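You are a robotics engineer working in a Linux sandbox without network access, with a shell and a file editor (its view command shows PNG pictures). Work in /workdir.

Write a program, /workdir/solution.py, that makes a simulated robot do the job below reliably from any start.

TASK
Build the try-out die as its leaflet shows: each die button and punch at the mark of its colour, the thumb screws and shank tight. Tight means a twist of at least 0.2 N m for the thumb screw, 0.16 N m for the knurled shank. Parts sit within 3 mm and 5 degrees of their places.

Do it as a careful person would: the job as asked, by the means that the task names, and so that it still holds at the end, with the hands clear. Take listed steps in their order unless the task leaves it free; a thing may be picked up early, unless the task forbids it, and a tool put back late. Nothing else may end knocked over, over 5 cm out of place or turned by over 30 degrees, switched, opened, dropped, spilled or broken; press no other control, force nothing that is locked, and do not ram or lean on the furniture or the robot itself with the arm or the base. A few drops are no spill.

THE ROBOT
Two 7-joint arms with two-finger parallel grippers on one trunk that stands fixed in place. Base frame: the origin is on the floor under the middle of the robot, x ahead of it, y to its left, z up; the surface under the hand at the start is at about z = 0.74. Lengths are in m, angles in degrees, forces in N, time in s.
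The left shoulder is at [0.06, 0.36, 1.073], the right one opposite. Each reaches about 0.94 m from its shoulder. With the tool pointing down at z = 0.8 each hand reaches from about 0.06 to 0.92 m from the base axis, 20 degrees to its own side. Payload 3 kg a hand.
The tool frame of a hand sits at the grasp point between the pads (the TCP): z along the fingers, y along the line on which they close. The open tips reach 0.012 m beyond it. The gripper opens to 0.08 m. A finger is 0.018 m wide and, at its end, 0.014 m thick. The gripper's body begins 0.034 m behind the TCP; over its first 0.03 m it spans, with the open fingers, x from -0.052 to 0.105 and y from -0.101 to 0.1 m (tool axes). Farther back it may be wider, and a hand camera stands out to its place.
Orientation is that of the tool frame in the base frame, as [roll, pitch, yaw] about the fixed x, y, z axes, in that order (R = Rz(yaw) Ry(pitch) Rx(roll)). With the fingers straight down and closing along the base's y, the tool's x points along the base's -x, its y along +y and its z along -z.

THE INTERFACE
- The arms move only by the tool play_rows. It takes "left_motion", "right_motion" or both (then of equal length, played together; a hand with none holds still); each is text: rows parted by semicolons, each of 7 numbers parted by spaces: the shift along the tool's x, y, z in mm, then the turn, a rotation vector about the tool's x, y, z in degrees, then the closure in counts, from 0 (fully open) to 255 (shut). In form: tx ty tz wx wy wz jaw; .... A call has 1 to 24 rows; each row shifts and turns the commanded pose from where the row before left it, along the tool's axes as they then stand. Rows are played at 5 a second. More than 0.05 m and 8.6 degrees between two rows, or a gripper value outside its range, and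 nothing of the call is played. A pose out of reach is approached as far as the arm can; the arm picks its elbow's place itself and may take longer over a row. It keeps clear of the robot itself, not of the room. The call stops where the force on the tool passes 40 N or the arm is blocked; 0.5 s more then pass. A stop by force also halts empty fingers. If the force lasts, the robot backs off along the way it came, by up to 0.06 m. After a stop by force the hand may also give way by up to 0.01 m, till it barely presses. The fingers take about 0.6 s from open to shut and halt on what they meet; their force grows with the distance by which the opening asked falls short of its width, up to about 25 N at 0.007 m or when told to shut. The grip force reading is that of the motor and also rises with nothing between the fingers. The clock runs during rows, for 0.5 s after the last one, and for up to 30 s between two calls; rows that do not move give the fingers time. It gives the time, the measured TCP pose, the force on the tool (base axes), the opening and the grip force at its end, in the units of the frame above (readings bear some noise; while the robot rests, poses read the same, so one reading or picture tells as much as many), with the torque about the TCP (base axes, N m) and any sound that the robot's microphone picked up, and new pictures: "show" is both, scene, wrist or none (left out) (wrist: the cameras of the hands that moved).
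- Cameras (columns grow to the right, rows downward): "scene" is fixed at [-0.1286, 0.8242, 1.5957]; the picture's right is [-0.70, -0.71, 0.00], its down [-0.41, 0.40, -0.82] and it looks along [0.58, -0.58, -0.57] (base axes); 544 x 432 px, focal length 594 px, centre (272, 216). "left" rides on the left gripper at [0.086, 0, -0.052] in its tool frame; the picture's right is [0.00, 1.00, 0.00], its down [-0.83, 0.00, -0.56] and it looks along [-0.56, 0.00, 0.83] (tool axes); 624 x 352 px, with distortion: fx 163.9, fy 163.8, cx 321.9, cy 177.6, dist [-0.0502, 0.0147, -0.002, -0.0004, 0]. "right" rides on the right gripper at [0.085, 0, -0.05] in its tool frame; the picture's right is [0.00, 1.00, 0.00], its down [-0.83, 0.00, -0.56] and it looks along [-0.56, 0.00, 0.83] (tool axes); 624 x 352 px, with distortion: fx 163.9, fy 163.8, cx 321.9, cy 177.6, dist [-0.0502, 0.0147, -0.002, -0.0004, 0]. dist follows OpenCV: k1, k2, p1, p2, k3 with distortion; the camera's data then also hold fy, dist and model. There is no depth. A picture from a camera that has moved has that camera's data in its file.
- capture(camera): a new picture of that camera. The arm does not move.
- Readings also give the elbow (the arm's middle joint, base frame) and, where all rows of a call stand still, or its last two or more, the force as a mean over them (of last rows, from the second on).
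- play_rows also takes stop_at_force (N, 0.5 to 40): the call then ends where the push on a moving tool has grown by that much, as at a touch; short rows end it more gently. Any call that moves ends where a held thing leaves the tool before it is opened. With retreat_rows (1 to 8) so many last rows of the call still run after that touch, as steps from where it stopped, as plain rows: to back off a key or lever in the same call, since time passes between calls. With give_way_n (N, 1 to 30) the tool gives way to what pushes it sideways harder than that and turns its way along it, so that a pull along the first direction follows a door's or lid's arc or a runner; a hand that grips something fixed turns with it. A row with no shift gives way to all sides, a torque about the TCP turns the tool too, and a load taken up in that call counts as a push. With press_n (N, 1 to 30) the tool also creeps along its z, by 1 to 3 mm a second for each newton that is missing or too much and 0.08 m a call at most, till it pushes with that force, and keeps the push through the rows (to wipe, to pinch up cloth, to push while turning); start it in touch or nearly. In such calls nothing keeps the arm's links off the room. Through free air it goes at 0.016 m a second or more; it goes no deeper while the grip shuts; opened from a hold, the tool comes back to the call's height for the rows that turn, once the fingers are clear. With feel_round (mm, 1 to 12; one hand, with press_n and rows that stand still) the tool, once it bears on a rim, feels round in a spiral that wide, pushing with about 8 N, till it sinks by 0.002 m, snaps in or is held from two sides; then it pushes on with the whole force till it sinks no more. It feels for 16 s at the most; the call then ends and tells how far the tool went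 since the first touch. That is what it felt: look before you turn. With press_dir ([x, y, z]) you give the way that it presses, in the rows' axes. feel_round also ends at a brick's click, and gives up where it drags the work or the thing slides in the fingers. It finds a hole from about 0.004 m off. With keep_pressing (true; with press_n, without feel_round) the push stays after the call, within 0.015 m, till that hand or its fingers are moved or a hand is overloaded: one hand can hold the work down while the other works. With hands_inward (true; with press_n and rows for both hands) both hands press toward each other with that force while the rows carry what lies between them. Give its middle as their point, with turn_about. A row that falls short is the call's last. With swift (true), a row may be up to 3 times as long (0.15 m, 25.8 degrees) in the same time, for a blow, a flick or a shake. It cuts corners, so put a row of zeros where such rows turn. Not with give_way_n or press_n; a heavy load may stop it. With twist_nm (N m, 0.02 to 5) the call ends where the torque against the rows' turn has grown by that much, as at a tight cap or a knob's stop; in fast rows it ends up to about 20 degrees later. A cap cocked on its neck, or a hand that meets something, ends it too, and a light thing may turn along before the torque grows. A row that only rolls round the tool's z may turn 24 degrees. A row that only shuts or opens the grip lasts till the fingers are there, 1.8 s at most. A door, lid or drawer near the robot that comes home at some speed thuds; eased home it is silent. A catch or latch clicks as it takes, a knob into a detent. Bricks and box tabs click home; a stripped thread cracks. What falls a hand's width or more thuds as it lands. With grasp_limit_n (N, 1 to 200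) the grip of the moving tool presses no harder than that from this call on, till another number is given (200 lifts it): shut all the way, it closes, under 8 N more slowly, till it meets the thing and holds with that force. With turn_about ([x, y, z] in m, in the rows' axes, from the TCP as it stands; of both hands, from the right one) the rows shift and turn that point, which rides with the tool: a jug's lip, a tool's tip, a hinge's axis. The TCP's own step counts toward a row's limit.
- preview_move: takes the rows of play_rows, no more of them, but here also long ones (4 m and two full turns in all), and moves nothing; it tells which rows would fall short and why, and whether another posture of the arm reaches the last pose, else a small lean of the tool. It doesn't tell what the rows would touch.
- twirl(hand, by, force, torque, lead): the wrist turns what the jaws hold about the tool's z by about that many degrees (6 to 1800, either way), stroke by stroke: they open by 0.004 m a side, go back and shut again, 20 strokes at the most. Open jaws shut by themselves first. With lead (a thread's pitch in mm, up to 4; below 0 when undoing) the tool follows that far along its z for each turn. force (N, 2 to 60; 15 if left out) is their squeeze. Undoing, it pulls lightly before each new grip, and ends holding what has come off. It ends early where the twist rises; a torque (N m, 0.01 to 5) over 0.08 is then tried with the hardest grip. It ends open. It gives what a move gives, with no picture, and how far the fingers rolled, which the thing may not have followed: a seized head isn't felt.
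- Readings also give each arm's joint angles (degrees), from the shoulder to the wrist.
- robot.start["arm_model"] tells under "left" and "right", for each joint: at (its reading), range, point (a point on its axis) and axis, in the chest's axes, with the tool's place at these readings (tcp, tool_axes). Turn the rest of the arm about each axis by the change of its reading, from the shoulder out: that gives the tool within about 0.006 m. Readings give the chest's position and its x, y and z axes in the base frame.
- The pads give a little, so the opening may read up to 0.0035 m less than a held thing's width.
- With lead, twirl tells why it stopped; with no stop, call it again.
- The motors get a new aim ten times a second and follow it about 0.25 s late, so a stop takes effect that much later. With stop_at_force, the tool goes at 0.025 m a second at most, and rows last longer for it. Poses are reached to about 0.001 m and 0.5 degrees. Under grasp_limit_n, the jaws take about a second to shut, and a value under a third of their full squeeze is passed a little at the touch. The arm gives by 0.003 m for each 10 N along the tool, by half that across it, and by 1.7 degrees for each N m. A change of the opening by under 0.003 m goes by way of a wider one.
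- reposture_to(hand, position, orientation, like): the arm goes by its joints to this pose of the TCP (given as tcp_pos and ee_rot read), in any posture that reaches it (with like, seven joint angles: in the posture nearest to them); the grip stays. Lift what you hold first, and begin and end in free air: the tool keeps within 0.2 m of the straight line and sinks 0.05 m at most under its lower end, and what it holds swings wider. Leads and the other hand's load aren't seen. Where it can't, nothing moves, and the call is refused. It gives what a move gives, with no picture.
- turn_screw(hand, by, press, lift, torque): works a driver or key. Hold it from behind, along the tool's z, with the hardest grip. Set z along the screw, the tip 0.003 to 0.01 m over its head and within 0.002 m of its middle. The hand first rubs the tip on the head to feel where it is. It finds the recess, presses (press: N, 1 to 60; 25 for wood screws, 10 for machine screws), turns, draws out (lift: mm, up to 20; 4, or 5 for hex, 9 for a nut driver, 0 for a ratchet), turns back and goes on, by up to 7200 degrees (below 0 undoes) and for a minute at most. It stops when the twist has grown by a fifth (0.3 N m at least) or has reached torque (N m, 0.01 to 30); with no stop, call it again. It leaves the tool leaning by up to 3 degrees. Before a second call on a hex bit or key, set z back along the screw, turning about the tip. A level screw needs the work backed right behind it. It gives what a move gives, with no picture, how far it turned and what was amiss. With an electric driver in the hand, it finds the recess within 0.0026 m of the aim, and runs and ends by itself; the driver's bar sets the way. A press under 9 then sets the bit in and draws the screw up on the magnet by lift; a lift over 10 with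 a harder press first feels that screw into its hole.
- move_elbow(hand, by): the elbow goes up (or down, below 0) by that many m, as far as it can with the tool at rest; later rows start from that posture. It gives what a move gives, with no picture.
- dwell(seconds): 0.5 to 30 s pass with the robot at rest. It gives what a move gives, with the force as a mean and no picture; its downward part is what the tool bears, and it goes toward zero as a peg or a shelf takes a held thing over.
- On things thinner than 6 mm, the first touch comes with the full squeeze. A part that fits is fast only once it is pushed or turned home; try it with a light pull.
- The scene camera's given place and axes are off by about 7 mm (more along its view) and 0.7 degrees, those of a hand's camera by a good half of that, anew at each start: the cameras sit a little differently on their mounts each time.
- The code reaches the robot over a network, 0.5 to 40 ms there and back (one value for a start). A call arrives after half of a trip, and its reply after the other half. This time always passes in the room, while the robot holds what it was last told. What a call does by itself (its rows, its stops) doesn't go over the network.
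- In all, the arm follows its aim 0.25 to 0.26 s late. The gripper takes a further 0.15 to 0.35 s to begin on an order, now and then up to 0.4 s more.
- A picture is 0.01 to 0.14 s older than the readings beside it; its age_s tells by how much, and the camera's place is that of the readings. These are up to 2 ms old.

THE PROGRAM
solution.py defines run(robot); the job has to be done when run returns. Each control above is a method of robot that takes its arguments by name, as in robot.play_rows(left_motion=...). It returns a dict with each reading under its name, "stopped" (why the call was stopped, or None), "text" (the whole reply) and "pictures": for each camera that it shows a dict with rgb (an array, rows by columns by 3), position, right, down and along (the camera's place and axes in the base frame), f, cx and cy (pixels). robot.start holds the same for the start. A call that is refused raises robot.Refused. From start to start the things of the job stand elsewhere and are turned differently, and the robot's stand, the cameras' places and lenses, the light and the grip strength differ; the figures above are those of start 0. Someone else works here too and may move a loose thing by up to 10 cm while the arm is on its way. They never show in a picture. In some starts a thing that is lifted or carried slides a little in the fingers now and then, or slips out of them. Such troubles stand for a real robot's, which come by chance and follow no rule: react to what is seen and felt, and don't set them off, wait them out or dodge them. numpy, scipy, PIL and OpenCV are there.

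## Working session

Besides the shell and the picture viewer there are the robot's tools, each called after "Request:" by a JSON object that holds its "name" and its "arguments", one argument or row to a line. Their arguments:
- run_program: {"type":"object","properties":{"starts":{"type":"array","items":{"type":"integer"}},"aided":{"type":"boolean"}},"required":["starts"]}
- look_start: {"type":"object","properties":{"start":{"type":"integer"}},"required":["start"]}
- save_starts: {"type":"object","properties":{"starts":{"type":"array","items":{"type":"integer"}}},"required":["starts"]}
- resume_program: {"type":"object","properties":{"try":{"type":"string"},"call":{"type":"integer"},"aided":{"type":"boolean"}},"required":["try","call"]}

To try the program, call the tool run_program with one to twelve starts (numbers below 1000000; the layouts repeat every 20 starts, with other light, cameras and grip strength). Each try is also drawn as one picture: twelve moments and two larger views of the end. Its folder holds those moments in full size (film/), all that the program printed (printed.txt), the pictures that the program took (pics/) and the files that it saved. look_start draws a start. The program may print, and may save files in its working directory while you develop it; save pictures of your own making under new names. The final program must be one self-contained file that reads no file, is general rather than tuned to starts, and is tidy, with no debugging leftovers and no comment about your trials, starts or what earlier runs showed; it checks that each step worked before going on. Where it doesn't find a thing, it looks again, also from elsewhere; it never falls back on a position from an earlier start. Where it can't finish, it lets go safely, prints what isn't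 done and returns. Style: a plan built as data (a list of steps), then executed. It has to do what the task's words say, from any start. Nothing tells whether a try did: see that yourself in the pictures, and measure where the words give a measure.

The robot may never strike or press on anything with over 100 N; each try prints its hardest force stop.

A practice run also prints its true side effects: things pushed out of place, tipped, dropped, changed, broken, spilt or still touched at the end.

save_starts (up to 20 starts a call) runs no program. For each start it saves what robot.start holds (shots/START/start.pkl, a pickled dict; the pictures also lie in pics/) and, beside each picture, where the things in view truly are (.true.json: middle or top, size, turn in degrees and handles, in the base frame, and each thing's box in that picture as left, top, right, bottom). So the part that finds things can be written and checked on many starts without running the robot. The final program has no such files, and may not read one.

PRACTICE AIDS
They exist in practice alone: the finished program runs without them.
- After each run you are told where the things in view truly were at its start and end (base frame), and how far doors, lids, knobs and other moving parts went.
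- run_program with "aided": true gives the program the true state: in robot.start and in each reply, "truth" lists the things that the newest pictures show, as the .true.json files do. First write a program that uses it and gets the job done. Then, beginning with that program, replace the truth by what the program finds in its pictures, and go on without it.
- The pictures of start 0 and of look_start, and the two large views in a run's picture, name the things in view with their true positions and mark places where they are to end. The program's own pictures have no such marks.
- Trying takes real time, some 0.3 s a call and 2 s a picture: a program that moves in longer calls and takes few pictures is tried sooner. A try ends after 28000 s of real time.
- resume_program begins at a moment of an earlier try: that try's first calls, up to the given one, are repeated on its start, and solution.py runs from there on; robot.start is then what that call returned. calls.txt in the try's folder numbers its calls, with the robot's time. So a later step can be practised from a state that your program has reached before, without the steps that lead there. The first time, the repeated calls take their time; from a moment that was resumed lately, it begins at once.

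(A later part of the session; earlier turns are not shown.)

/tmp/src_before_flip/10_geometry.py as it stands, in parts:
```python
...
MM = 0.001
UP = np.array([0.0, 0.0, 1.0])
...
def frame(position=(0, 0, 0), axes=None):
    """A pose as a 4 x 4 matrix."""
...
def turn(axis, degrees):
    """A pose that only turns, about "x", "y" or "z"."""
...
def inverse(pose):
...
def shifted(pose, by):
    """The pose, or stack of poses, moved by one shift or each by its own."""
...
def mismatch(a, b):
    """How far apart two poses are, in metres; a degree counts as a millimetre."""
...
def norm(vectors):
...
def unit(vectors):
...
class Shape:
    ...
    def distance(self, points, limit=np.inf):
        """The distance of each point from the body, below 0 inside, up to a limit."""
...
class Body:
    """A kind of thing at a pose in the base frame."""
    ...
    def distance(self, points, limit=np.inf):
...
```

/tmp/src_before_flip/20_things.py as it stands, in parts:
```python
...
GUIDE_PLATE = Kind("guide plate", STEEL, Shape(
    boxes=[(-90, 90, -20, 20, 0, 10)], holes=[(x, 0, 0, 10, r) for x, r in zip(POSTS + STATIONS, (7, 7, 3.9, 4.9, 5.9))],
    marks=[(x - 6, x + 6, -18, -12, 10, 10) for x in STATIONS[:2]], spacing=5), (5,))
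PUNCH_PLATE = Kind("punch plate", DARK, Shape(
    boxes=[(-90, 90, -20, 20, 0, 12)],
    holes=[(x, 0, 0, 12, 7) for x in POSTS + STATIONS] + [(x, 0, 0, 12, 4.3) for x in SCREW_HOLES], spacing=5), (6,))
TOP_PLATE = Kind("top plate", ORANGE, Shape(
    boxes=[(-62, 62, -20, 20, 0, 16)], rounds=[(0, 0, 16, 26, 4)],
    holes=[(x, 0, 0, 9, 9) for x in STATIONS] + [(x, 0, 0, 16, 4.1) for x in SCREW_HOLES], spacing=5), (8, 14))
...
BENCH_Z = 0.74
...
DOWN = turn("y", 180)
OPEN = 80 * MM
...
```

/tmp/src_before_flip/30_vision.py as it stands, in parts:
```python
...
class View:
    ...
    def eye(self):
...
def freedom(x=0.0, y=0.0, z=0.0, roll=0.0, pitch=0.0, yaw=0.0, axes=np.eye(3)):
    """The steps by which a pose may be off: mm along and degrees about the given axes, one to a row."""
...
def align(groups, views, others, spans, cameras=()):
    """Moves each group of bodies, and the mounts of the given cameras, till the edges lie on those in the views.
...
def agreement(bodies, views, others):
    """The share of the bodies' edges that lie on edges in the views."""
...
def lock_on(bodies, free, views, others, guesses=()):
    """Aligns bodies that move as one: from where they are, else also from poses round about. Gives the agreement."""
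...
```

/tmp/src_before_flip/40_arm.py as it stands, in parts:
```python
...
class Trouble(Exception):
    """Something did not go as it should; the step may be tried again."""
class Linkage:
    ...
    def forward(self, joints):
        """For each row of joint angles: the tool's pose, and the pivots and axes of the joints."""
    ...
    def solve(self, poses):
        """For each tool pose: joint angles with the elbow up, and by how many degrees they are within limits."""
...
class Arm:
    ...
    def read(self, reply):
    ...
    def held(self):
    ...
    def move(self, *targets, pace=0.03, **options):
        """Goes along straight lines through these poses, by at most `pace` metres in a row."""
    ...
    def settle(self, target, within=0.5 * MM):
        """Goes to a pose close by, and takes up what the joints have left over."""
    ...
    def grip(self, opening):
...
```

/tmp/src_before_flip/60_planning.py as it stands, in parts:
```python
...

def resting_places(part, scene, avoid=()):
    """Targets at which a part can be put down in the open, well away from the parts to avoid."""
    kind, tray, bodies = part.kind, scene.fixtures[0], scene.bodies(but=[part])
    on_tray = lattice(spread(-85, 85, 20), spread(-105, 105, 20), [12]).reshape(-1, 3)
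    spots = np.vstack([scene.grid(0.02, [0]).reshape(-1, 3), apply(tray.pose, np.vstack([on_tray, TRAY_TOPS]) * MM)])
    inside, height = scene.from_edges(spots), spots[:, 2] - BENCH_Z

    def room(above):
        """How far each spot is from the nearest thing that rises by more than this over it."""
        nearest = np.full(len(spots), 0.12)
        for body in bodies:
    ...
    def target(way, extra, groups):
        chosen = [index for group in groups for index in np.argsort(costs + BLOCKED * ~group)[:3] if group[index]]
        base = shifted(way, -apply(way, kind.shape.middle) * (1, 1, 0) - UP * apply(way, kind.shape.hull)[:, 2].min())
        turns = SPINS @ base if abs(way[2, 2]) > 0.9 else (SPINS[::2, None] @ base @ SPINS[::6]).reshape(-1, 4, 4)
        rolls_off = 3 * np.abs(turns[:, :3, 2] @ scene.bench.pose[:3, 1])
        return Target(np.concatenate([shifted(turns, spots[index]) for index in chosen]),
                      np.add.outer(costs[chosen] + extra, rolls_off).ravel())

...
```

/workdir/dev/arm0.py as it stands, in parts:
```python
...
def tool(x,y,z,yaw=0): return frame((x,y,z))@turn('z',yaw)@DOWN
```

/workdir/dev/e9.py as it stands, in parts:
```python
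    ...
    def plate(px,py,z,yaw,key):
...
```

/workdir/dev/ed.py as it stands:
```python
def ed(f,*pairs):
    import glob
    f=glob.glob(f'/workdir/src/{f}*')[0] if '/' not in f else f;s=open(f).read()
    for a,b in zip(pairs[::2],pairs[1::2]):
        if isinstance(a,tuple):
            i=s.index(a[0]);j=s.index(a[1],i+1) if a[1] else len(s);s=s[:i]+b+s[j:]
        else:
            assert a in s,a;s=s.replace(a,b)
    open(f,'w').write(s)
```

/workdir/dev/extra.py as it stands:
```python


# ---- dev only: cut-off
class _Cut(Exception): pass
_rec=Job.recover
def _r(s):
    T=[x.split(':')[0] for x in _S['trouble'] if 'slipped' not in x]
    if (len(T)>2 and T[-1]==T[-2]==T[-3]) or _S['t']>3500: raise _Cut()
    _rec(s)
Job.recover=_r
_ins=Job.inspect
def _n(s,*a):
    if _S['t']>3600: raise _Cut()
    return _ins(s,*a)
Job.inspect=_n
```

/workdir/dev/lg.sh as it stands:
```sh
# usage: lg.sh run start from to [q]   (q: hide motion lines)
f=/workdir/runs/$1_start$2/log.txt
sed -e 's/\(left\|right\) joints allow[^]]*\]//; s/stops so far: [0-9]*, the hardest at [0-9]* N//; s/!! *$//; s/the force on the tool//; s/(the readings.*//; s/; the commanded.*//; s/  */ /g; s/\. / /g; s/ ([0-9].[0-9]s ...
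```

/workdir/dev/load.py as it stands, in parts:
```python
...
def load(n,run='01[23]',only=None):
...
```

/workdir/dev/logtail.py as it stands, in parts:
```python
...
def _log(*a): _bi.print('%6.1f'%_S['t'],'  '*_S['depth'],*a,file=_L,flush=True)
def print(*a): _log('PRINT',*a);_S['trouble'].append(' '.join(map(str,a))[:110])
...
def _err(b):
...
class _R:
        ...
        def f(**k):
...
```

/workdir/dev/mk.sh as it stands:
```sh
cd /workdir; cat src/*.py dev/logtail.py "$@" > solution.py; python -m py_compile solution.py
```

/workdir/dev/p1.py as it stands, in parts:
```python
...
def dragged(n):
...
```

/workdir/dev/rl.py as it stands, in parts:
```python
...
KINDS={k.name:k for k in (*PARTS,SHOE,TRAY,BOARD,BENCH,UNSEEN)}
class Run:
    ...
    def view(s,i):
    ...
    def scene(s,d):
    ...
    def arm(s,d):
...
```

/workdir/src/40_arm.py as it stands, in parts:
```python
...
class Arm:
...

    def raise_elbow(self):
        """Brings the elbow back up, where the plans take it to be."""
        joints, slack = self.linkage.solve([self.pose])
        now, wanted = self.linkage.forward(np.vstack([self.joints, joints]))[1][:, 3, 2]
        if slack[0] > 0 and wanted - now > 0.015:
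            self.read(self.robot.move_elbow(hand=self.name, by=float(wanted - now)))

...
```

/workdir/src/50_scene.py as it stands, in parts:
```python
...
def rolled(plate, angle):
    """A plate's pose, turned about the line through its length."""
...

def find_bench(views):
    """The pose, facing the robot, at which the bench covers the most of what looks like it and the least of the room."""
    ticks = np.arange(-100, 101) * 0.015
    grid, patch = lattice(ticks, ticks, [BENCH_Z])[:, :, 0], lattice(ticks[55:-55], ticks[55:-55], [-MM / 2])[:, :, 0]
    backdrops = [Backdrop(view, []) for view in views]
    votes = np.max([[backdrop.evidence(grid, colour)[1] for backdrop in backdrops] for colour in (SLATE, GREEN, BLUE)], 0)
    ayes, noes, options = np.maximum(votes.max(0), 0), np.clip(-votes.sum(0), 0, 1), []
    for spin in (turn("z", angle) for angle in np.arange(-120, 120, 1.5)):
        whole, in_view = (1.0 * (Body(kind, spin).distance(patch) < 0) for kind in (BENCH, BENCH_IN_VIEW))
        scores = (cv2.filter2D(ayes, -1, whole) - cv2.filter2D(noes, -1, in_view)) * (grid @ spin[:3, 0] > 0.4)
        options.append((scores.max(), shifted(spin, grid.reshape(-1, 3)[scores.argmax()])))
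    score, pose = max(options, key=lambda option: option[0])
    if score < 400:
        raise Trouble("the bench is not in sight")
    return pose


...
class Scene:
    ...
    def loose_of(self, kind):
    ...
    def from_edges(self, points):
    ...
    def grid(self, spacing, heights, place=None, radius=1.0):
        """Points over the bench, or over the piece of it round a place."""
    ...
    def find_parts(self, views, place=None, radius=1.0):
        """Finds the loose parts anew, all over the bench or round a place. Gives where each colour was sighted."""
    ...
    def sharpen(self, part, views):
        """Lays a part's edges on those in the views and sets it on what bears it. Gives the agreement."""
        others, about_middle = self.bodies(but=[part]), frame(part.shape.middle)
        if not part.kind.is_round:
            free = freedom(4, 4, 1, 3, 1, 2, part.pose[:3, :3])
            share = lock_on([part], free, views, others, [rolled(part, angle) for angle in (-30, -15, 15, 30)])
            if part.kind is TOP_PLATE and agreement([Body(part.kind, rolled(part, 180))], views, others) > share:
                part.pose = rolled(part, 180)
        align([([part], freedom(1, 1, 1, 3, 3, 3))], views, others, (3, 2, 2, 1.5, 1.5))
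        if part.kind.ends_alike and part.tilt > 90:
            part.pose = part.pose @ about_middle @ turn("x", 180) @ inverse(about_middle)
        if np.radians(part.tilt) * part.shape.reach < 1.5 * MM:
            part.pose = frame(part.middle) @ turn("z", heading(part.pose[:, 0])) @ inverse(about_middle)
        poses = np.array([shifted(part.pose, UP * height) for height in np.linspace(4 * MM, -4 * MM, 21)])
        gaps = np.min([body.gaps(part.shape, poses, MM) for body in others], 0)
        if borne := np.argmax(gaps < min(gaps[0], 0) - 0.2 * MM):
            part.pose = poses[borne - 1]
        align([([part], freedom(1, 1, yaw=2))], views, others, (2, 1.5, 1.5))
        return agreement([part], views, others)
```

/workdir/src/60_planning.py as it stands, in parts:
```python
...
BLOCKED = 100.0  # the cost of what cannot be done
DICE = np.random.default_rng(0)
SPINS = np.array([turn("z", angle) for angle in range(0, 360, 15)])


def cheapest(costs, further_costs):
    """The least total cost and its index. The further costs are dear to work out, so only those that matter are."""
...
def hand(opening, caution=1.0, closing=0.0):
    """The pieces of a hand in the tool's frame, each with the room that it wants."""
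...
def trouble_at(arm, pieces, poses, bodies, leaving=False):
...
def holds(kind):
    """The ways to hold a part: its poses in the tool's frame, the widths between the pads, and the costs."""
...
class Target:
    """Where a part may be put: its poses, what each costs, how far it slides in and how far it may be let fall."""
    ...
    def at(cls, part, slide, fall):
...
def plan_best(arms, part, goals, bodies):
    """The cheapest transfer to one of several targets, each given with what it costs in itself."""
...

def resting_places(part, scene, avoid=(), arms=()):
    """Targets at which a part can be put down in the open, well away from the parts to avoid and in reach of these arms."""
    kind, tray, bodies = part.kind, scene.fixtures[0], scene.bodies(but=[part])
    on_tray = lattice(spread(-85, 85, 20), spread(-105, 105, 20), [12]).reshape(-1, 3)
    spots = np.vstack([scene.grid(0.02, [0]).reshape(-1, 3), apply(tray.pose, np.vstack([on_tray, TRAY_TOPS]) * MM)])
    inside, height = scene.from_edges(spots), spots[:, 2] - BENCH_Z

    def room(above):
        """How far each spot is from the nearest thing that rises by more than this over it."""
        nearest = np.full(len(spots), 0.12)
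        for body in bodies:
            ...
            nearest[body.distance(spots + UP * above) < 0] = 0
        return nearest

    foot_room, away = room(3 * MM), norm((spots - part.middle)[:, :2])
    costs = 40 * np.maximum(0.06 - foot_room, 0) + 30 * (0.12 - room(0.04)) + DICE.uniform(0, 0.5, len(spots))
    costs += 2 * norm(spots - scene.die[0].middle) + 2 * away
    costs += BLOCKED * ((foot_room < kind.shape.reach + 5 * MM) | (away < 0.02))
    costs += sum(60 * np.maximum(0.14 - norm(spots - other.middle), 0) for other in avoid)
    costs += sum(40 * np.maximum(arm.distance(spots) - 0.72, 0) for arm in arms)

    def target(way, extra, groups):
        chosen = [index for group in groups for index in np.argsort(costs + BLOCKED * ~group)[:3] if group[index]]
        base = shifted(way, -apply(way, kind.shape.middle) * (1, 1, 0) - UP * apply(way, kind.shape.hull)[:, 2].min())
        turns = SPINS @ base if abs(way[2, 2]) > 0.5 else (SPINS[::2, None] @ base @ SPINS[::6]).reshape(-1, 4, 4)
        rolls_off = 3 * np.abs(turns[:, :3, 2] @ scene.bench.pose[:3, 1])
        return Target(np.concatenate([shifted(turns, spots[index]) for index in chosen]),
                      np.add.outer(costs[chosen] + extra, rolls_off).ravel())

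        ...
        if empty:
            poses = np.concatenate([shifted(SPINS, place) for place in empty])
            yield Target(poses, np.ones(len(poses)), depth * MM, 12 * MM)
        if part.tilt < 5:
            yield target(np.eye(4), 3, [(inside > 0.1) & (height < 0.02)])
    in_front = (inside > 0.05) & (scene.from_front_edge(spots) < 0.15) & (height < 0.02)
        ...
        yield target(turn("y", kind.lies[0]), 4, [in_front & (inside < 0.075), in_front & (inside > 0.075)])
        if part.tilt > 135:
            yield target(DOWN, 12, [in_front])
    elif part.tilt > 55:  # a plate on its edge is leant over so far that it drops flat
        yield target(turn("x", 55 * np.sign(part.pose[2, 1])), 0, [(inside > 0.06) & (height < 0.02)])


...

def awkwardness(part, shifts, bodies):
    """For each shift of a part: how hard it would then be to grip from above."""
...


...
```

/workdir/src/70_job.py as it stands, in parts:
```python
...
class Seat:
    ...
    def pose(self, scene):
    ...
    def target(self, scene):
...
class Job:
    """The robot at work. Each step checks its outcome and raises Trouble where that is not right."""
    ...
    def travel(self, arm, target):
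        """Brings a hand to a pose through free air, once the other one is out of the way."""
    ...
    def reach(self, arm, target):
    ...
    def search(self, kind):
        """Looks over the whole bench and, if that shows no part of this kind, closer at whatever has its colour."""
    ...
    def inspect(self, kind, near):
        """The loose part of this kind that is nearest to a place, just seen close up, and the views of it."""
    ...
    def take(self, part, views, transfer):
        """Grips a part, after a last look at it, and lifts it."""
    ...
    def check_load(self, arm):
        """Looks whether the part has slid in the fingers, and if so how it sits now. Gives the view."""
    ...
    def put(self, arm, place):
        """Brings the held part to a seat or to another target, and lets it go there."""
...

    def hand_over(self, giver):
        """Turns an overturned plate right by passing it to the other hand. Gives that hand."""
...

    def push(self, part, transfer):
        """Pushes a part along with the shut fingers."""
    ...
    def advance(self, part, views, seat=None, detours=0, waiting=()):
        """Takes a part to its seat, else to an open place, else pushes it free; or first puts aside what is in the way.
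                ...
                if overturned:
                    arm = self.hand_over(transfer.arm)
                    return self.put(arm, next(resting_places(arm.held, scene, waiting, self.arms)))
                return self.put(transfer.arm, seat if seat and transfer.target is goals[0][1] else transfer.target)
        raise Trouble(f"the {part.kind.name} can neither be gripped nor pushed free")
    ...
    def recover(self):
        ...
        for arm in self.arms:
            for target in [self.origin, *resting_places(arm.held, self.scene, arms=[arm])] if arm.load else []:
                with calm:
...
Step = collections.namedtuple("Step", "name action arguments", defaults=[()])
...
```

```bash
cd /workdir; sh dev/lg.sh 026 18 272 345 | grep -v "view\|play_ . 1 stop" | cut -c1-220 | head -40; echo; sh dev/lg.sh 026 3 360 420 | grep -v "view\|play_ . 1 stop" | cut -c1-220 | head -40; echo; sh dev/lg.sh 026 22 305 345 | grep -v "view\|play_ . 1 stop" | cut -c1-220 | head -40
```

```text
 272.2  play_ l 6 [539.8 121.3 788.2] F [-0.3, -0.9, 0.0] w 53.8 [ 79 43 -49 125 56 38 -11.]
 273.7  move_ l 1 by=0.04694177740956618 [539.8 121.2 788.6] F [0.3, 0.1, 0.4] w 53.8
 277.3  play_ l 9 stop_=8 [539.8 122.2 757.9] F [-0.1, 0.7, 0.1] w 53.8
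 278.4  play_ l 1 [539.5 122.1 757.9] F [-0.4, -0.4, 0.3] w 39.8 [ 46 34 -17 127 26 22 8.]
 280.9  play_ l 10 [538.9 123 787.8] F [0.6, 0.0, -2.1] w 39.8 [ 48 29 -19 129 24 25 9.]
 281.9 check_load top plate [538.7 123.2 796.4] y-0.5 t179.5 err [-0.3 0.1 0.4] trueT 180 hold [ 0.2 0 -8.3] y180.0 t0.0
 290.8  play_ l 24 [641 276.2 907.9] F [0.5, -0.2, -2.9] w 39.8 [ -16 45 7 93 56 98 -120.]
 293.1  play_ l 5 [617.8 311 920.5] F [0.7, -0.2, -2.0] w 39.8 [ -25 45 10 97 60 104 -143.]
 294.1 check_load top plate [619.9 319.1 920.3] y49.2 t90.0 err [-0.4 0.5 0.3] trueT 90 hold [ 0.2 0 -8.3] y180.0 t0.0
 300.1  play_ r 24 [606.5 136.3 967.9] F [0.3, -0.5, -0.6] w 59.5 [ 7 38 31 104 111 49 -145.]
 301.8  play_ r 6 [601.3 244.2 946.6] F [-0.3, 0.4, 0.1] w 59.5 [ 18 51 31 88 127 42 -164.]
 302.9  move_ r 1 by=0.016119615843229962 [600.8 243.9 946.2] F [-0.1, -1.4, 0.4] w 59.5
 306.6  play_ r 16 stop_=10 [617.4 310.9 944.5] F [0.7, 0.0, 0.0] w 59.5
 308.2  play_ r 1 [617.9 311.4 944.6] F [-1.1, -0.7, -0.1] w 40.0 [ 36 58 17 69 129 39 -153.]
 309.3  play_ l 1 [618 311.1 920.7] F [-1.1, -0.1, -0.2] w 60.2 [ -25 45 10 97 60 104 -143.]
 311.8  play_ l 10 [635.2 379 920.5] F [0.7, -0.3, -0.1] w 60.2 [ -29 51 9 86 57 111 -140.]
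 314.3  play_ r 10 [599.8 244.4 944.2] F [0.0, 0.4, -0.4] w 40.0 [ 29 47 18 89 132 47 -159.]
 314.3 put
 314.3 PRINT _right: there is no room to put the top plate down as it is held
 314.3 recover
 314.3 put
 314.3 put
 314.3 put
 320.2  play_ r 24 stop_=8 [599.8 244.2 882.1] F [0.4, 0.7, 0.8] w 40.0 !! stopped in row 20 (right hand): changed by as much as was asked
 320.2 let_go
 321.6  play_ r 1 [599.5 244.1 881.8] F [-0.6, 0.2, 0.2] w 50.2 [ 29 54 17 86 133 50 -162.]
 323.8  play_ r 7 [591.4 216.5 910.5] F [-0.3, -0.2, 0.0] w 49.9 [ 26 47 18 95 133 52 -162.]
 324.9  play_ l 1 [635.4 378.8 920.5] F [-0.4, 1.1, -1.2] w 79.6 [ -29 51 9 86 57 111 -140.] !! heard: thud
 330.7  play_ r 24 [ 362.1 -392.3 1068.3] F [-0.3, -1.1, -0.5] w 49.9 [-22 -47 14 159 12 68 -19.]
 331.4  play_ r 1 [ 359.6 -396.9 1069.7] F [-0.5, 0.1, -0.6] w 49.9 [-23 -48 14 159 12 68 -18.]
 336.1  play_ l 20 [606.5 -51.7 889 ] F [-1.1, 0.1, -0.5] w 79.6 [ 35 36 2 95 -2 50 -67.]
 338.9  play_ l 5 [553.8 -4.5 888.8] F [0.0, -0.1, 0.1] w 79.6 [ 37 25 -0 113 -0 42 -53.]
 340.0 find_die die shoe [625 16.1 740 ] y71.5 t0.0 err [ 1 0.1 -0.5] trueT 0
 342.5  play_ l 8 [581 171.8 866.9] F [-0.6, 0.1, 0.7] w 79.6 [ 22 19 -2 127 2 34 -86.]

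 363.8  play_ r 24 [ 269.2 -662.8 890.9] F [0.5, 0.7, -5.1] w 39.9 [-35 -2 -27 150 22 52 52.]
 369.1  play_ r 24 [ 445.7 -468.2 887.3] F [-0.3, 0.2, -5.0] w 39.9 [-20 8 -14 144 56 67 42.]
 374.5  play_ r 24 [ 585.7 -241.9 884.2] F [-1.0, 0.0, -4.1] w 39.9 [-11 29 4 124 81 79 32.]
 377.6  play_ r 13 [ 698.9 -173 883 ] F [-0.3, 0.9, -6.0] w 39.9 [-9 50 9 94 83 86 36.]
 378.6 check_load guide plate [ 698.8 -175.5 882.7] y-46.8 t90.0 err [-0.2 -0.5 -0.3] trueT 90 hold [-0.4 0 -2.3] y180.0 t0.0
 380.2  play_ l 1 [ 359.3 395.7 1073.8] F [0.0, -0.7, -1.0] w 59.7 [ 9 -48 -14 159 -11 69 3.]
 385.6  play_ l 24 [698.3 -99.5 857.3] F [0.2, 0.8, 0.3] w 59.7 [ 20 61 6 77 104 72 39.]
 389.5  play_ l 17 stop_=10 [ 699.1 -171 858 ] F [0.3, -0.3, -0.2] w 59.7
 391.9  play_ l 1 [ 698.7 -171 858.7] F [-0.8, -0.1, 0.3] w 39.9 [ 25 68 8 65 105 65 43.]
 392.8  play_ r 1 [ 699 -173.3 883.1] F [-0.3, 0.3, -0.1] w 60.3 [-10 50 9 94 83 86 36.]
 395.3  play_ r 10 [ 699.4 -241.9 883.3] F [-0.1, 0.2, -0.5] w 60.3 [-14 51 7 92 79 92 37.]
 398.4  play_ l 9 [ 698.5 -101.2 858.2] F [-0.2, 0.0, 0.0] w 39.9 [ 20 61 5 77 104 72 39.]
 398.4 put
 398.4 PRINT _spoil: there is no room to put the guide plate down as it is held
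 398.4 recover
 398.4 put
 398.4 put
 398.4 put
 402.7  play_ l 24 stop_=8 [ 699.2 -102.7 825.4] F [0.3, -0.9, -0.3] w 39.9 !! stopped in row 13 (left hand): changed by as much as was asked
 402.7 let_go
 403.8  play_ l 1 [ 698.5 -100.4 825.8] F [-0.7, -0.4, 1.0] w 49.9 [ 20 66 6 73 104 72 38.]
 406.7  play_ l 7 [698 -72.2 853.1] F [-0.8, 0.4, 0.2] w 49.9 [ 17 60 5 80 102 74 38.]
 408.1  play_ r 1 [ 699.4 -242.9 883.4] F [0.7, 0.1, 0.5] w 79.8 [-14 51 7 92 79 92 37.]
 413.3  play_ l 23 [ 358 394.7 1067.7] F [0.2, 0.1, -0.4] w 49.9 [ 8 -48 -13 160 -10 68 3.]
 414.6  play_ l 4 stop_=10 [ 359.3 396.8 1075.4] F [1.1, 0.5, 0.3] w 49.9

 306.3  play_ r 17 stop_=10 [620.3 109.8 857.2] F [0.4, -1.2, 0.5] w 59.7
 308.9  play_ r 1 [619.1 110.4 856.3] F [-1.0, -0.7, 0.3] w 39.8 [ 18 48 14 102 126 63 18.]
 309.8  play_ l 1 [618.8 110 880.8] F [-0.3, -0.5, 0.2] w 60.0 [ 0 47 4 100 78 94 33.]
 312.1  play_ l 9 [636.6 177.4 880.8] F [-0.5, -0.3, 0.4] w 60.0 [-4 49 2 96 74 99 34.]
 314.4  play_ r 9 [600.3 42.9 855.6] F [-0.1, -1.0, 0.4] w 39.8 [ 13 43 12 113 122 69 16.]
 314.4 put
 314.4 PRINT _right: there is no room to put the top plate down as it is held
 314.4 recover
 314.4 put
 314.4 put
 314.4 put
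 318.9  play_ r 24 stop_=8 [601.2 43.4 816.2] F [-1.0, -0.7, 0.5] w 39.8 !! stopped in row 13 (right hand): changed by as much as was asked
 318.9 let_go
 320.0  play_ r 1 [600.5 42.4 816.2] F [-1.7, -0.3, -0.2] w 50.2 [ 13 49 12 110 122 71 13.]
 322.4  play_ r 7 [593.6 15.2 844.7] F [-0.1, -0.4, -0.1] w 50.1 [ 10 43 12 116 120 72 14.]
 323.5  play_ r 1 [593.5 15 844.6] F [-0.3, -0.4, -0.5] w 80.0 [ 10 43 12 116 120 72 14.]
 327.4  play_ l 16 [ 360.2 395.8 1073.3] F [-0.5, -0.1, 0.3] w 60.0 [ -2 -46 -4 159 -3 68 -3.]
 333.1  play_ r 24 [ 609.4 -104.8 934.4] F [0.3, 0.3, 0.6] w 80.0 [ 19 24 -1 106 30 64 -61.]
 335.8  play_ r 11 [ 615.8 -152 888.8] F [-0.5, 0.2, 0.6] w 80.0 [ 20 22 0 118 0 40 -100.]
 338.6  play_ r 5 [ 685 -150.4 889 ] F [-0.4, 0.9, -0.7] w 80.0 [ 18 32 0 102 -0 47 -116.]
 339.7 find_die die shoe [ 650.4 -214.1 740 ] y-91.5 t0.0 err [-0.6 -0.1 -0.5] trueT 0
 342.9  play_ r 12 [549.9 87.8 868.3] F [0.5, 0.8, -0.1] w 80.0 [ 38 34 4 101 -4 45 -90.]
```

```bash
cd /workdir; export OMP_NUM_THREADS=1; PYTHONPATH=dev python - <<'E'
from ed import ed
import re
s=open('src/60_planning.py').read()
a=s.index("    elif part.tilt > 55:  # a plate on its edge");b=s.index("def awkwardness(")
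s=s[:a]+'''

def plan_meeting(arm, helper, holds, scene):
    """The pose at which the helper can hold a plate by its end, hanging, for the other hand to grip it in these ways."""
    bodies, across = scene.bodies(), unit(helper.linkage.shoulder - arm.linkage.shoulder)
    places = [place for place in scene.grid(0.06, np.arange(0.2, 0.37, 0.04)).reshape(-1, 3) if scene.from_edges(place) > 0.08]
    poses = np.array([shifted(way, place) for way in SPINS @ DOWN if (way @ holds[0])[:3, 2] @ across > 0.8 for place in places])
    costs = 20 * (poses[:, 2, 3] - BENCH_Z) + 30 * np.maximum(0.25 - norm((poses[:, :3, 3] - scene.die[0].middle)[:, :2]), 0)
    stations = [(helper, np.eye(4)), (helper, turn("z", 90)), (helper, turn("z", 180)), (helper, turn("z", 270))]
    cost, index = cheapest(costs, lambda some: sum(
        trouble_at(who, hand(OPEN, 2), poses[some] @ station @ back, bodies)
        for who, station in stations + [(arm, hold) for hold in holds] for back in (np.eye(4), STAND_OFF)))
    if cost >= BLOCKED:
        raise Trouble(f"there is no room to turn the {arm.load.kind.name} over")
    return poses[index]


'''+s[b:]
s=s.replace('''def plan_meeting(arm, helper, holds, scene):
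    """The pose at which the helper can hold a plate by its end, hanging, for the other hand to grip it in these ways."""''','''def plan_meeting(arm, helper, grasps, scene):
    """A pose at which the helper can turn a hanging plate, and the other hand reach these grasps (in the helper's frame)."""''').replace("(way @ holds[0])","(way @ grasps[0])").replace("[(arm, hold) for hold in holds]","[(arm, grasp) for grasp in grasps]")
s=s.replace('''    stations = [(helper, np.eye(4)), (helper, turn("z", 90)), (helper, turn("z", 180)), (helper, turn("z", 270))]
''','''    stations = [(helper, spin) for spin in SPINS[::6]] + [(arm, grasp) for grasp in grasps]
''').replace("for who, station in stations + [(arm, grasp) for grasp in grasps] for","for who, station in stations for")
s=s.replace('''SPINS = np.array([turn("z", angle) for angle in range(0, 360, 15)])
''','''SPINS = np.array([turn("z", angle) for angle in range(0, 360, 15)])
STAND_OFF = frame(-UP * 0.06)  # from where a hand comes to what the other one holds
''')
open('src/60_planning.py','w').write(s)
ed('60','abs(way[2, 2]) > 0.5','abs(way[2, 2]) > 0.9','''def resting_places(part, scene, avoid=(), arms=()):
    """Targets at which a part can be put down in the open, well away from the parts to avoid and in reach of these arms."""
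''','''def resting_places(part, scene, avoid=()):
    """Targets at which a part can be put down in the open, well away from the parts to avoid."""
''','''    costs += sum(40 * np.maximum(arm.distance(spots) - 0.72, 0) for arm in arms)
''','')
s=open('src/70_job.py').read()
a=s.index("    def hand_over(self");b=s.index("    def push(self")
s=s[:a]+'''    def hand_over(self, giver, taker, hold):
        """Passes a plate to the other hand, which waits just short of it and is to hold it so."""
        kind, grasp = giver.load.kind, giver.held.pose @ inverse(hold)
        taker.settle(grasp, 0.8 * MM)
        if mismatch(taker.pose, grasp) < 3 * MM:
            taker.grip(0)
        if passed := abs(taker.width - kind.shape.size[1]) < 2 * MM:
            giver.load, taker.load = None, Body(kind, hold)
        empty = giver if passed else taker
        empty.grip(0.06)
        empty.move(empty.pose @ STAND_OFF, pace=0.01)
        if not passed:
            raise Trouble(f"the {taker.name} hand did not get the {kind.name}")

    def turn_over(self, arm, plate):
        """Rights a plate that lay on its back or edge. The other hand turns it by its end; then it goes back where it lay."""
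        (helper,), load, middle = set(self.arms) - {arm}, arm.load, plate.shape.boxes[0].mean(1)
        load.pose = load.pose @ turn("z", 180 * (load.pose[0, 0] > 0))
        by_end = frame(UP * (plate.shape.high[0] - 5 * MM)) @ turn("y", 90) @ frame(-middle)
        from_above = DOWN @ frame(-middle)
        meeting = plan_meeting(arm, helper, by_end @ inverse([load.pose, shifted(load.pose, UP * 0.02)]), self.scene)
        self.travel(arm, meeting @ by_end @ inverse(load.pose))
        self.check_load(arm)
        helper.grip(0.06)
        self.reach(helper, arm.held.pose @ inverse(by_end) @ STAND_OFF)
        roll = min((90, -90, 180 if helper.joints[6] > 0 else -180), key=lambda angle: rolled(load, angle)[2, 2])
        self.hand_over(arm, helper, by_end)
        helper.move(helper.pose @ turn("z", -roll / 2), helper.pose @ turn("z", -roll))
        self.hand_over(helper, arm, from_above)
        righted = max((rolled(plate, angle) for angle in (90, -90, 180)), key=lambda pose: pose[2, 2])
        self.origin = Target.at(Body(plate.kind, righted), self.origin.slide, self.origin.fall)
        self.put(arm, self.origin)

'''+s[b:]
open('src/70_job.py','w').write(s)
ed('70','''                    arm = self.hand_over(transfer.arm)
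                    return self.put(arm, next(resting_places(arm.held, scene, waiting, self.arms)))
''','''                    return self.turn_over(transfer.arm, part)
''','part.tilt > 135:','part.tilt > 55:',', arms=[arm])',')')
ed('50','''            if part.kind is TOP_PLATE and agreement([Body(part.kind, rolled(part, 180))], views, others) > share:
                part.pose = rolled(part, 180)
''','''            overturned = Body(part.kind, rolled(part, 180))
            if part.kind is TOP_PLATE and lock_on([overturned], free, views, others) > share:
                part.pose = overturned.pose
''')
E
cat > /tmp/a.py <<'E'
exec(open('/workdir/dev/rl.py').read())
import re
for n in 3,22,18:
  R=Run(26,n);V=[]
  for l in open(f'runs/026_start{n}/log.txt'):
    if m:=re.search(r'\. view (\d+)',l): V.append(int(m[1]))
    if m:=re.search(r'SEEN ([a-z ]+) \[',l):
        K=KINDS[m[1]];S=R.scene(V[-3]);W=[R.view(i) for i in V[-3:]];t=time.process_time();S.find_parts(W,S.loose_of(K)[0].middle,.12);p=S.loose_of(K)[0];T=[t for v in W for t in v.d['truth'] if t['name']==K.name][0]
        print(n,V[-1],K.name,((p.middle-T['centre'])/MM).round(1),round(p.tilt),T['tilt'],'%.2f %.2f'%(agreement([p],W,S.bodies()),agreement([Body(K,rolled(p,180))],W,S.bodies(but=[p]))),'%.1fs'%(time.process_time()-t))
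for a in R.arms.values(): print(a.linkage.axes[6]@a.linkage.tool[:3,2],a.linkage.low,a.linkage.high)
E
python /tmp/a.py
```

```text
3 30 top plate [-2.   3.5  0.4] 176 180 0.31 0.31 6.8s
22 31 top plate [-0.1 -0.2  0.2] 180 180 0.53 0.49 6.6s
22 42 top plate [ 0.2 -0.2  0.2] 179 180 0.71 0.64 6.1s
22 53 top plate [-0.3 -0.   0.1] 180 180 0.67 0.63 5.0s
22 62 top plate [-0.  -0.9  0.3] 179 180 0.60 0.54 3.7s
22 110 top plate [-0.1  4.5 -8.8] 151 29 0.59 0.70 8.7s
22 116 top plate [-0.9 -0.1 -0.1] 0 0 0.65 0.50 8.5s
22 126 guide plate [0.6 0.1 1. ] 180 180 0.69 0.65 5.1s
22 151 guide plate [-0.1 -0.1  0.4] 7 6 0.69 0.68 4.2s
22 157 guide plate [0.2 0.3 1. ] 0 0 0.66 0.65 5.4s
18 31 top plate [ 0.2 -0.7  0.2] 180 180 0.50 0.44 4.1s
-1.0 [-164.  -99. -164.    6. -164.  -33. -209.] [164.  99. 164. 174. 164. 179. 119.]
0.9999999999999999 [-164.  -99. -164.    6. -164.  -33. -209.] [164.  99. 164. 174. 164. 179. 119.]
```

```bash
cd /workdir; export OMP_NUM_THREADS=1; PYTHONPATH=dev python - <<'E'
from ed import ed
ed('50','''            free = freedom(4, 4, 1, 3, 1, 2, part.pose[:3, :3])
            share = lock_on([part], free, views, others, [rolled(part, angle) for angle in (-30, -15, 15, 30)])
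            overturned = Body(part.kind, rolled(part, 180))
            if part.kind is TOP_PLATE and lock_on([overturned], free, views, others) > share:
                part.pose = overturned.pose
        align([([part], freedom(1, 1, 1, 3, 3, 3))], views, others, (3, 2, 2, 1.5, 1.5))
''','''            guesses = [rolled(part, angle) for angle in (-30, -15, 15, 30)]
            lock_on([part], freedom(4, 4, 1, 3, 1, 2, part.pose[:3, :3]), views, others, guesses)
        align([([part], freedom(1, 1, 1, 3, 3, 3))], views, others, (3, 2, 2, 1.5, 1.5))
        if part.kind is TOP_PLATE:
            part.pose = max(part.pose, rolled(part, 180), key=lambda pose: agreement([Body(part.kind, pose)], views, others))
''')
ed('60','def plan_meeting(arm, helper, grasps, scene)','def plan_meeting(arm, helper, grasp, scene)','reach these grasps (in the helper\'s frame)','reach this grasp (in the helper\'s frame)','grasps[0])[:3, 2] @ across','grasp)[:3, 2] @ across','[(arm, grasp) for grasp in grasps]','[(arm, grasp)]')
s=open('src/70_job.py').read()
a=s.index("    def turn_over(self");b=s.index("    def push(self")
s=s[:a]+'''    def turn_over(self, arm, plate):
        """Rights a plate that lay on its back or edge. The other hand turns it by its end; then it goes back where it lay."""
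        (helper,), load = set(self.arms) - {arm}, arm.load
        load.pose = load.pose @ turn("z", 180 * (load.pose[0, 0] > 0))
        centred = frame(-plate.shape.boxes[0].mean(1))
        by_end = frame(UP * (plate.shape.high[0] - 5 * MM)) @ turn("y", 90) @ centred
        grasp = by_end @ inverse(load.pose)
        self.travel(arm, plan_meeting(arm, helper, grasp, self.scene) @ grasp)
        self.check_load(arm)
        helper.grip(0.06)
        self.reach(helper, arm.held.pose @ inverse(by_end) @ STAND_OFF)
        turned = arm.pose @ facing_up(load, -UP) @ inverse(by_end)
        self.hand_over(arm, helper, by_end)
        helper.swivel(turned)
        self.hand_over(helper, arm, frame(axes=facing_up(load, -UP)[:3, :3]) @ centred)
        self.origin = Target.at(Body(plate.kind, facing_up(plate, UP)), self.origin.slide, self.origin.fall)
        self.put(arm, self.origin)

'''+s[b:]
open('src/70_job.py','w').write(s)
ed('50','''def find_bench(views):''','''def facing_up(plate, up):
    """A plate's pose, rolled by quarter turns till its top faces that way."""
    return max((rolled(plate, angle) for angle in range(0, 360, 90)), key=lambda pose: pose[:3, 2] @ up)


def find_bench(views):''')
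ed('40','''    def raise_elbow(self):''','''    def swivel(self, target):
        """Turns on the spot to a pose, the way round that the wrist can go."""
        halfway = self.linkage.forward((self.joints + self.linkage.solve([target])[0]) / 2)[0][0]
        self.move(frame(target[:3, 3], halfway[:3, :3]), target)

    def raise_elbow(self):''')
E
python /tmp/a.py | head -11
cat > dev/flip.py <<'E'

_fu=facing_up;_ho=Job.hand_over
def _spoil(job,kind,angle):
    global facing_up
    part,views=job.inspect(kind,UP);T=plan_best(job.arms,part,[(0,Target.at(part,0,0))],job.scene.bodies(but=[part]))
    if T.cost>=BLOCKED: return
    job.take(part,views,T);facing_up=lambda p,up:shifted(rolled(p,angle),UP*(.02-p.shape.boxes[0,2,1]/2)*(angle==90 and up[2]>0));job.origin.fall=0
    def ho(s,g,t,hold):
        if t is T.arm and angle==90: hold=shifted(hold,UP*.012);kind.shape.size[1]=kind.shape.boxes[0,2,1]
        try: _ho(s,g,t,hold)
        finally: kind.shape.size[1]=.04
    Job.hand_over=ho
    try: job.turn_over(T.arm,part)
    finally: facing_up=_fu;Job.hand_over=_ho
def _right(job,kind,angle):
    for _ in range(3):
        part,views=job.inspect(kind,UP);_log('SEEN',_err(part))
        if part.tilt<5: return
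        job.advance(part,views)
PLAN=[*PLAN[:2],*(Step(f.__name__,f,k) for k in ((TOP_PLATE,180),(GUIDE_PLATE,90),(PUNCH_PLATE,180)) for f in (_spoil,_right)),PLAN[-1]]
E
sh dev/mk.sh dev/extra.py dev/flip.py
cat > /tmp/b.py <<'E'
exec(open('/workdir/dev/p2.py').read().split("\nif __name__")[0])
for n in 2,3,18,7,11,14:
    arms,S,o=dragged(n);p=S.loose_of(GUIDE_PLATE)[0];T=plan_best(arms,p,[(0,Target.at(p,0,0))],S.bodies(but=[p]))
    if T.cost>99: continue
    h,=set(arms)-{T.arm};L=Body(p.kind,T.hold@turn('z',180*(T.hold[0,0]>0)));T.arm.load=L;t=time.process_time()
    g=frame(UP*.085)@turn('y',90)@frame(-UP*.005)@inverse(L.pose);P=plan_meeting(T.arm,h,g,S);print(n,T.arm.name,p.middle,P[:3,3],(P@g)[:3,2],h.linkage.solve([P]),T.arm.linkage.solve([P@g]),time.process_time()-t)
E
python /tmp/b.py
```

```text
3 30 top plate [-2.3  2.8  9.5] 4 180 0.36 0.35 5.8s
22 31 top plate [-0.3 -0.2 -0.1] 180 180 0.48 0.41 6.0s
22 42 top plate [ 0.2 -0.2 -0. ] 179 180 0.68 0.62 5.8s
22 53 top plate [-0.3 -0.   0.1] 180 180 0.67 0.63 4.1s
22 62 top plate [-0.  -0.9  0.2] 179 180 0.62 0.56 3.8s
22 110 top plate [-2.   1.1 -3.1] 26 29 0.47 0.40 6.1s
22 116 top plate [-0.9 -0.1 -0.1] 0 0 0.65 0.50 5.0s
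22 126 guide plate [0.6 0.1 1. ] 180 180 0.69 0.65 4.8s
22 151 guide plate [-0.1 -0.1  0.4] 7 6 0.69 0.68 3.6s
22 157 guide plate [0.2 0.3 1. ] 0 0 0.66 0.65 4.8s
18 31 top plate [ 0.3 -0.7  0.2] 180 180 0.51 0.44 4.0s
2 right [ 0.76 -0.54  0.77] [0.6  0.04 0.98] [0.5  0.87 0.  ] (array([[ 30.83,  19.65,   0.03, 105.85,  -0.01,  54.49,  90.86]]), array([28.14])) (array([[  18.45,   32.84,    9.39,  122.72,  143.1 ,   66.83, -169.63]]), array([20.9])) 1.6739199570000003Traceback (most recent call last):
  File "/tmp/b.py", line 6, in <module>
    g=frame(UP*.085)@turn('y',90)@frame(-UP*.005)@inverse(L.pose);P=plan_meeting(T.arm,h,g,S);print(n,T.arm.name,p.middle,P[:3,3],(P@g)[:3,2],h.linkage.solve([P]),T.arm.linkage.solve([P@g]),time.process_time()-t)
                                                                    ~~~~~~~~~~~~^^^^^^^^^^^^^
  File "/workdir/src/60_planning.py", line 393, in plan_meeting
    raise Trouble(f"there is no room to turn the {arm.load.kind.name} over")
Trouble: there is no room to turn the guide plate over
```

```bash
cd /workdir; export OMP_NUM_THREADS=1; PYTHONPATH=dev python - <<'E'
from ed import ed
s=open('src/60_planning.py').read()
a=s.index("def plan_meeting(");b=s.index("def awkwardness(")
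s=s[:a]+'''def plan_meeting(arm, grasp, helper, spin, scene):
    """A pose over the bench at which the helper can turn by that spin, and the other hand come to that grasp under it."""
    bodies, across = scene.bodies(), unit(helper.linkage.shoulder - arm.linkage.shoulder)
    ways = [way for way in SPINS @ DOWN if (way @ grasp)[:3, 2] @ across > 0.7]
    poses = np.array([shifted(way, place) for way in ways for place in scene.grid(0.05, (0.2, 0.24, 0.28, 0.33)).reshape(-1, 3)])
    places = poses[:, :3, 3]
    costs = 20 * (places[:, 2] - BENCH_Z) + 80 * np.maximum(0.15 - scene.from_edges(places), 0)
    costs += 30 * np.maximum(0.25 - norm((places - scene.die[0].middle)[:, :2]), 0)
    costs += BLOCKED * (helper.distance(places) > 0.85)
    cost, index = cheapest(costs, lambda some: sum(
        trouble_at(who, hand(OPEN, 2), poses[some] @ station @ back, bodies)
        for who, station in ((helper, np.eye(4)), (helper, spin), (arm, grasp)) for back in (np.eye(4), STAND_OFF)))
    if cost >= BLOCKED:
        raise Trouble(f"there is no room to turn the {arm.load.kind.name} over")
    return poses[index]


'''+s[b:]
open('src/60_planning.py','w').write(s)
ed('70','''        grasp = by_end @ inverse(load.pose)
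        self.travel(arm, plan_meeting(arm, helper, grasp, self.scene) @ grasp)
''','''        grasp, righted = by_end @ inverse(load.pose), facing_up(load, -UP)
        spin = grasp @ righted @ inverse(by_end)
        self.travel(arm, plan_meeting(arm, grasp, helper, spin, self.scene) @ grasp)
''','''        turned = arm.pose @ facing_up(load, -UP) @ inverse(by_end)
''','','helper.swivel(turned)','helper.swivel(helper.pose @ spin)','frame(axes=facing_up(load, -UP)[:3, :3])','frame(axes=righted[:3, :3])')
E
sed -i "s/plan_meeting(T.arm,h,g,S)/plan_meeting(T.arm,g,h,turn('z',180),S)/" /tmp/b.py; python /tmp/b.py; sh dev/mk.sh dev/extra.py dev/flip.py
```

```text
2 right [ 0.76 -0.54  0.77] [0.68 0.25 1.02] [0.26 0.97 0.  ] (array([[  9.98,  16.31,  -0.01, 104.54,   0.  ,  59.14,  84.96]]), array([34.04])) (array([[  28.31,   58.1 ,   16.86,   70.54,  121.57,   43.94, -148.25]]), array([32.54])) 0.8146862759999998
3 right [ 0.17 -0.88  0.77] [ 0.55 -0.2   0.98] [-0.71  0.71  0.  ] (array([[  48.67,   41.99,    0.01,   69.77,   -0.01,   68.25, -176.35]]), array([31.77])) (array([[  -6.01,   51.57,    4.72,   87.6 ,   48.51,  117.04, -147.83]]), array([47.43])) 1.3854733259999996
18 right [ 0.72 -0.34  0.77] [0.68 0.3  1.07] [0.26 0.97 0.  ] (array([[  5.75,  12.7 ,   0.01, 102.06,   0.  ,  65.24,  80.75]]), array([38.25])) (array([[  32.93,   60.82,   18.23,   58.76,  117.04,   35.97, -140.93]]), array([20.76])) 1.584134529
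7 right [ 0.72 -0.44  0.77] [0.68 0.25 1.02] [0.26 0.97 0.  ] (array([[ 10.09,  16.26,   0.01, 104.58,   0.  ,  59.16,  85.11]]), array([33.89])) (array([[  28.51,   57.67,   16.29,   71.12,  121.99,   44.35, -148.25]]), array([33.12])) 0.6302321949999996
11 right [ 0.73 -0.54  0.77] [0.68 0.2  1.02] [0.26 0.97 0.  ] (array([[ 14.52,  18.1 ,   0.02, 101.95,  -0.01,  59.94,  89.55]]), array([29.45])) (array([[  25.01,   52.12,   14.66,   81.06,  122.7 ,   49.63, -149.83]]), array([41.3])) 0.6175566949999993
14 right [ 0.73 -0.45  0.77] [0.68 0.15 1.02] [0.26 0.97 0.  ] (array([[19.05, 20.86,  0.03, 97.81, -0.  , 61.33, 94.07]]), array([24.93])) (array([[  21.65,   46.31,   11.93,   91.14,  122.33,   55.9 , -150.55]]), array([41.67])) 0.8363083739999979
```

```bash
cd /workdir && ls && wc -l src/*.py && cat dev/flip.py && cat dev/extra.py && ls runs | tail -8 && free -m
```

```text
__pycache__
data
dev
log.txt
pics
runs
shots
solution.py
src
start0
view
views.pkl
   285 src/10_geometry.py
    98 src/20_things.py
   318 src/30_vision.py
   147 src/40_arm.py
   251 src/50_scene.py
   485 src/60_planning.py
   491 src/70_job.py
   314 src/90_network.py
  2389 total

_fu=facing_up;_ho=Job.hand_over
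def _spoil(job,kind,angle):
    global facing_up
    part,views=job.inspect(kind,UP);T=plan_best(job.arms,part,[(0,Target.at(part,0,0))],job.scene.bodies(but=[part]))
    if T.cost>=BLOCKED: return
    job.take(part,views,T);facing_up=lambda p,up:shifted(rolled(p,angle),UP*(.02-p.shape.boxes[0,2,1]/2)*(angle==90 and up[2]>0));job.origin.fall=0
    def ho(s,g,t,hold):
        if t is T.arm and angle==90: hold=shifted(hold,UP*.012);kind.shape.size[1]=kind.shape.boxes[0,2,1]
        try: _ho(s,g,t,hold)
        finally: kind.shape.size[1]=.04
    Job.hand_over=ho
    try: job.turn_over(T.arm,part)
    finally: facing_up=_fu;Job.hand_over=_ho
def _right(job,kind,angle):
    for _ in range(3):
        part,views=job.inspect(kind,UP);_log('SEEN',_err(part))
        if part.tilt<5: return
        job.advance(part,views)
PLAN=[*PLAN[:2],*(Step(f.__name__,f,k) for k in ((TOP_PLATE,180),(GUIDE_PLATE,90),(PUNCH_PLATE,180)) for f in (_spoil,_right)),PLAN[-1]]


# ---- dev only: cut-off
class _Cut(Exception): pass
_rec=Job.recover
def _r(s):
    T=[x.split(':')[0] for x in _S['trouble'] if 'slipped' not in x]
    if (len(T)>2 and T[-1]==T[-2]==T[-3]) or _S['t']>3500: raise _Cut()
    _rec(s)
Job.recover=_r
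_ins=Job.inspect
def _n(s,*a):
    if _S['t']>3600: raise _Cut()
    return _ins(s,*a)
Job.inspect=_n
025_start128
025_start129
025_start138
025_start139
025_start148
026_start18
026_start22
026_start3
               total        used        free      shared  buff/cache   available
Mem:            3984         405        2572          13        1275        3579
Swap:              0           0           0
```

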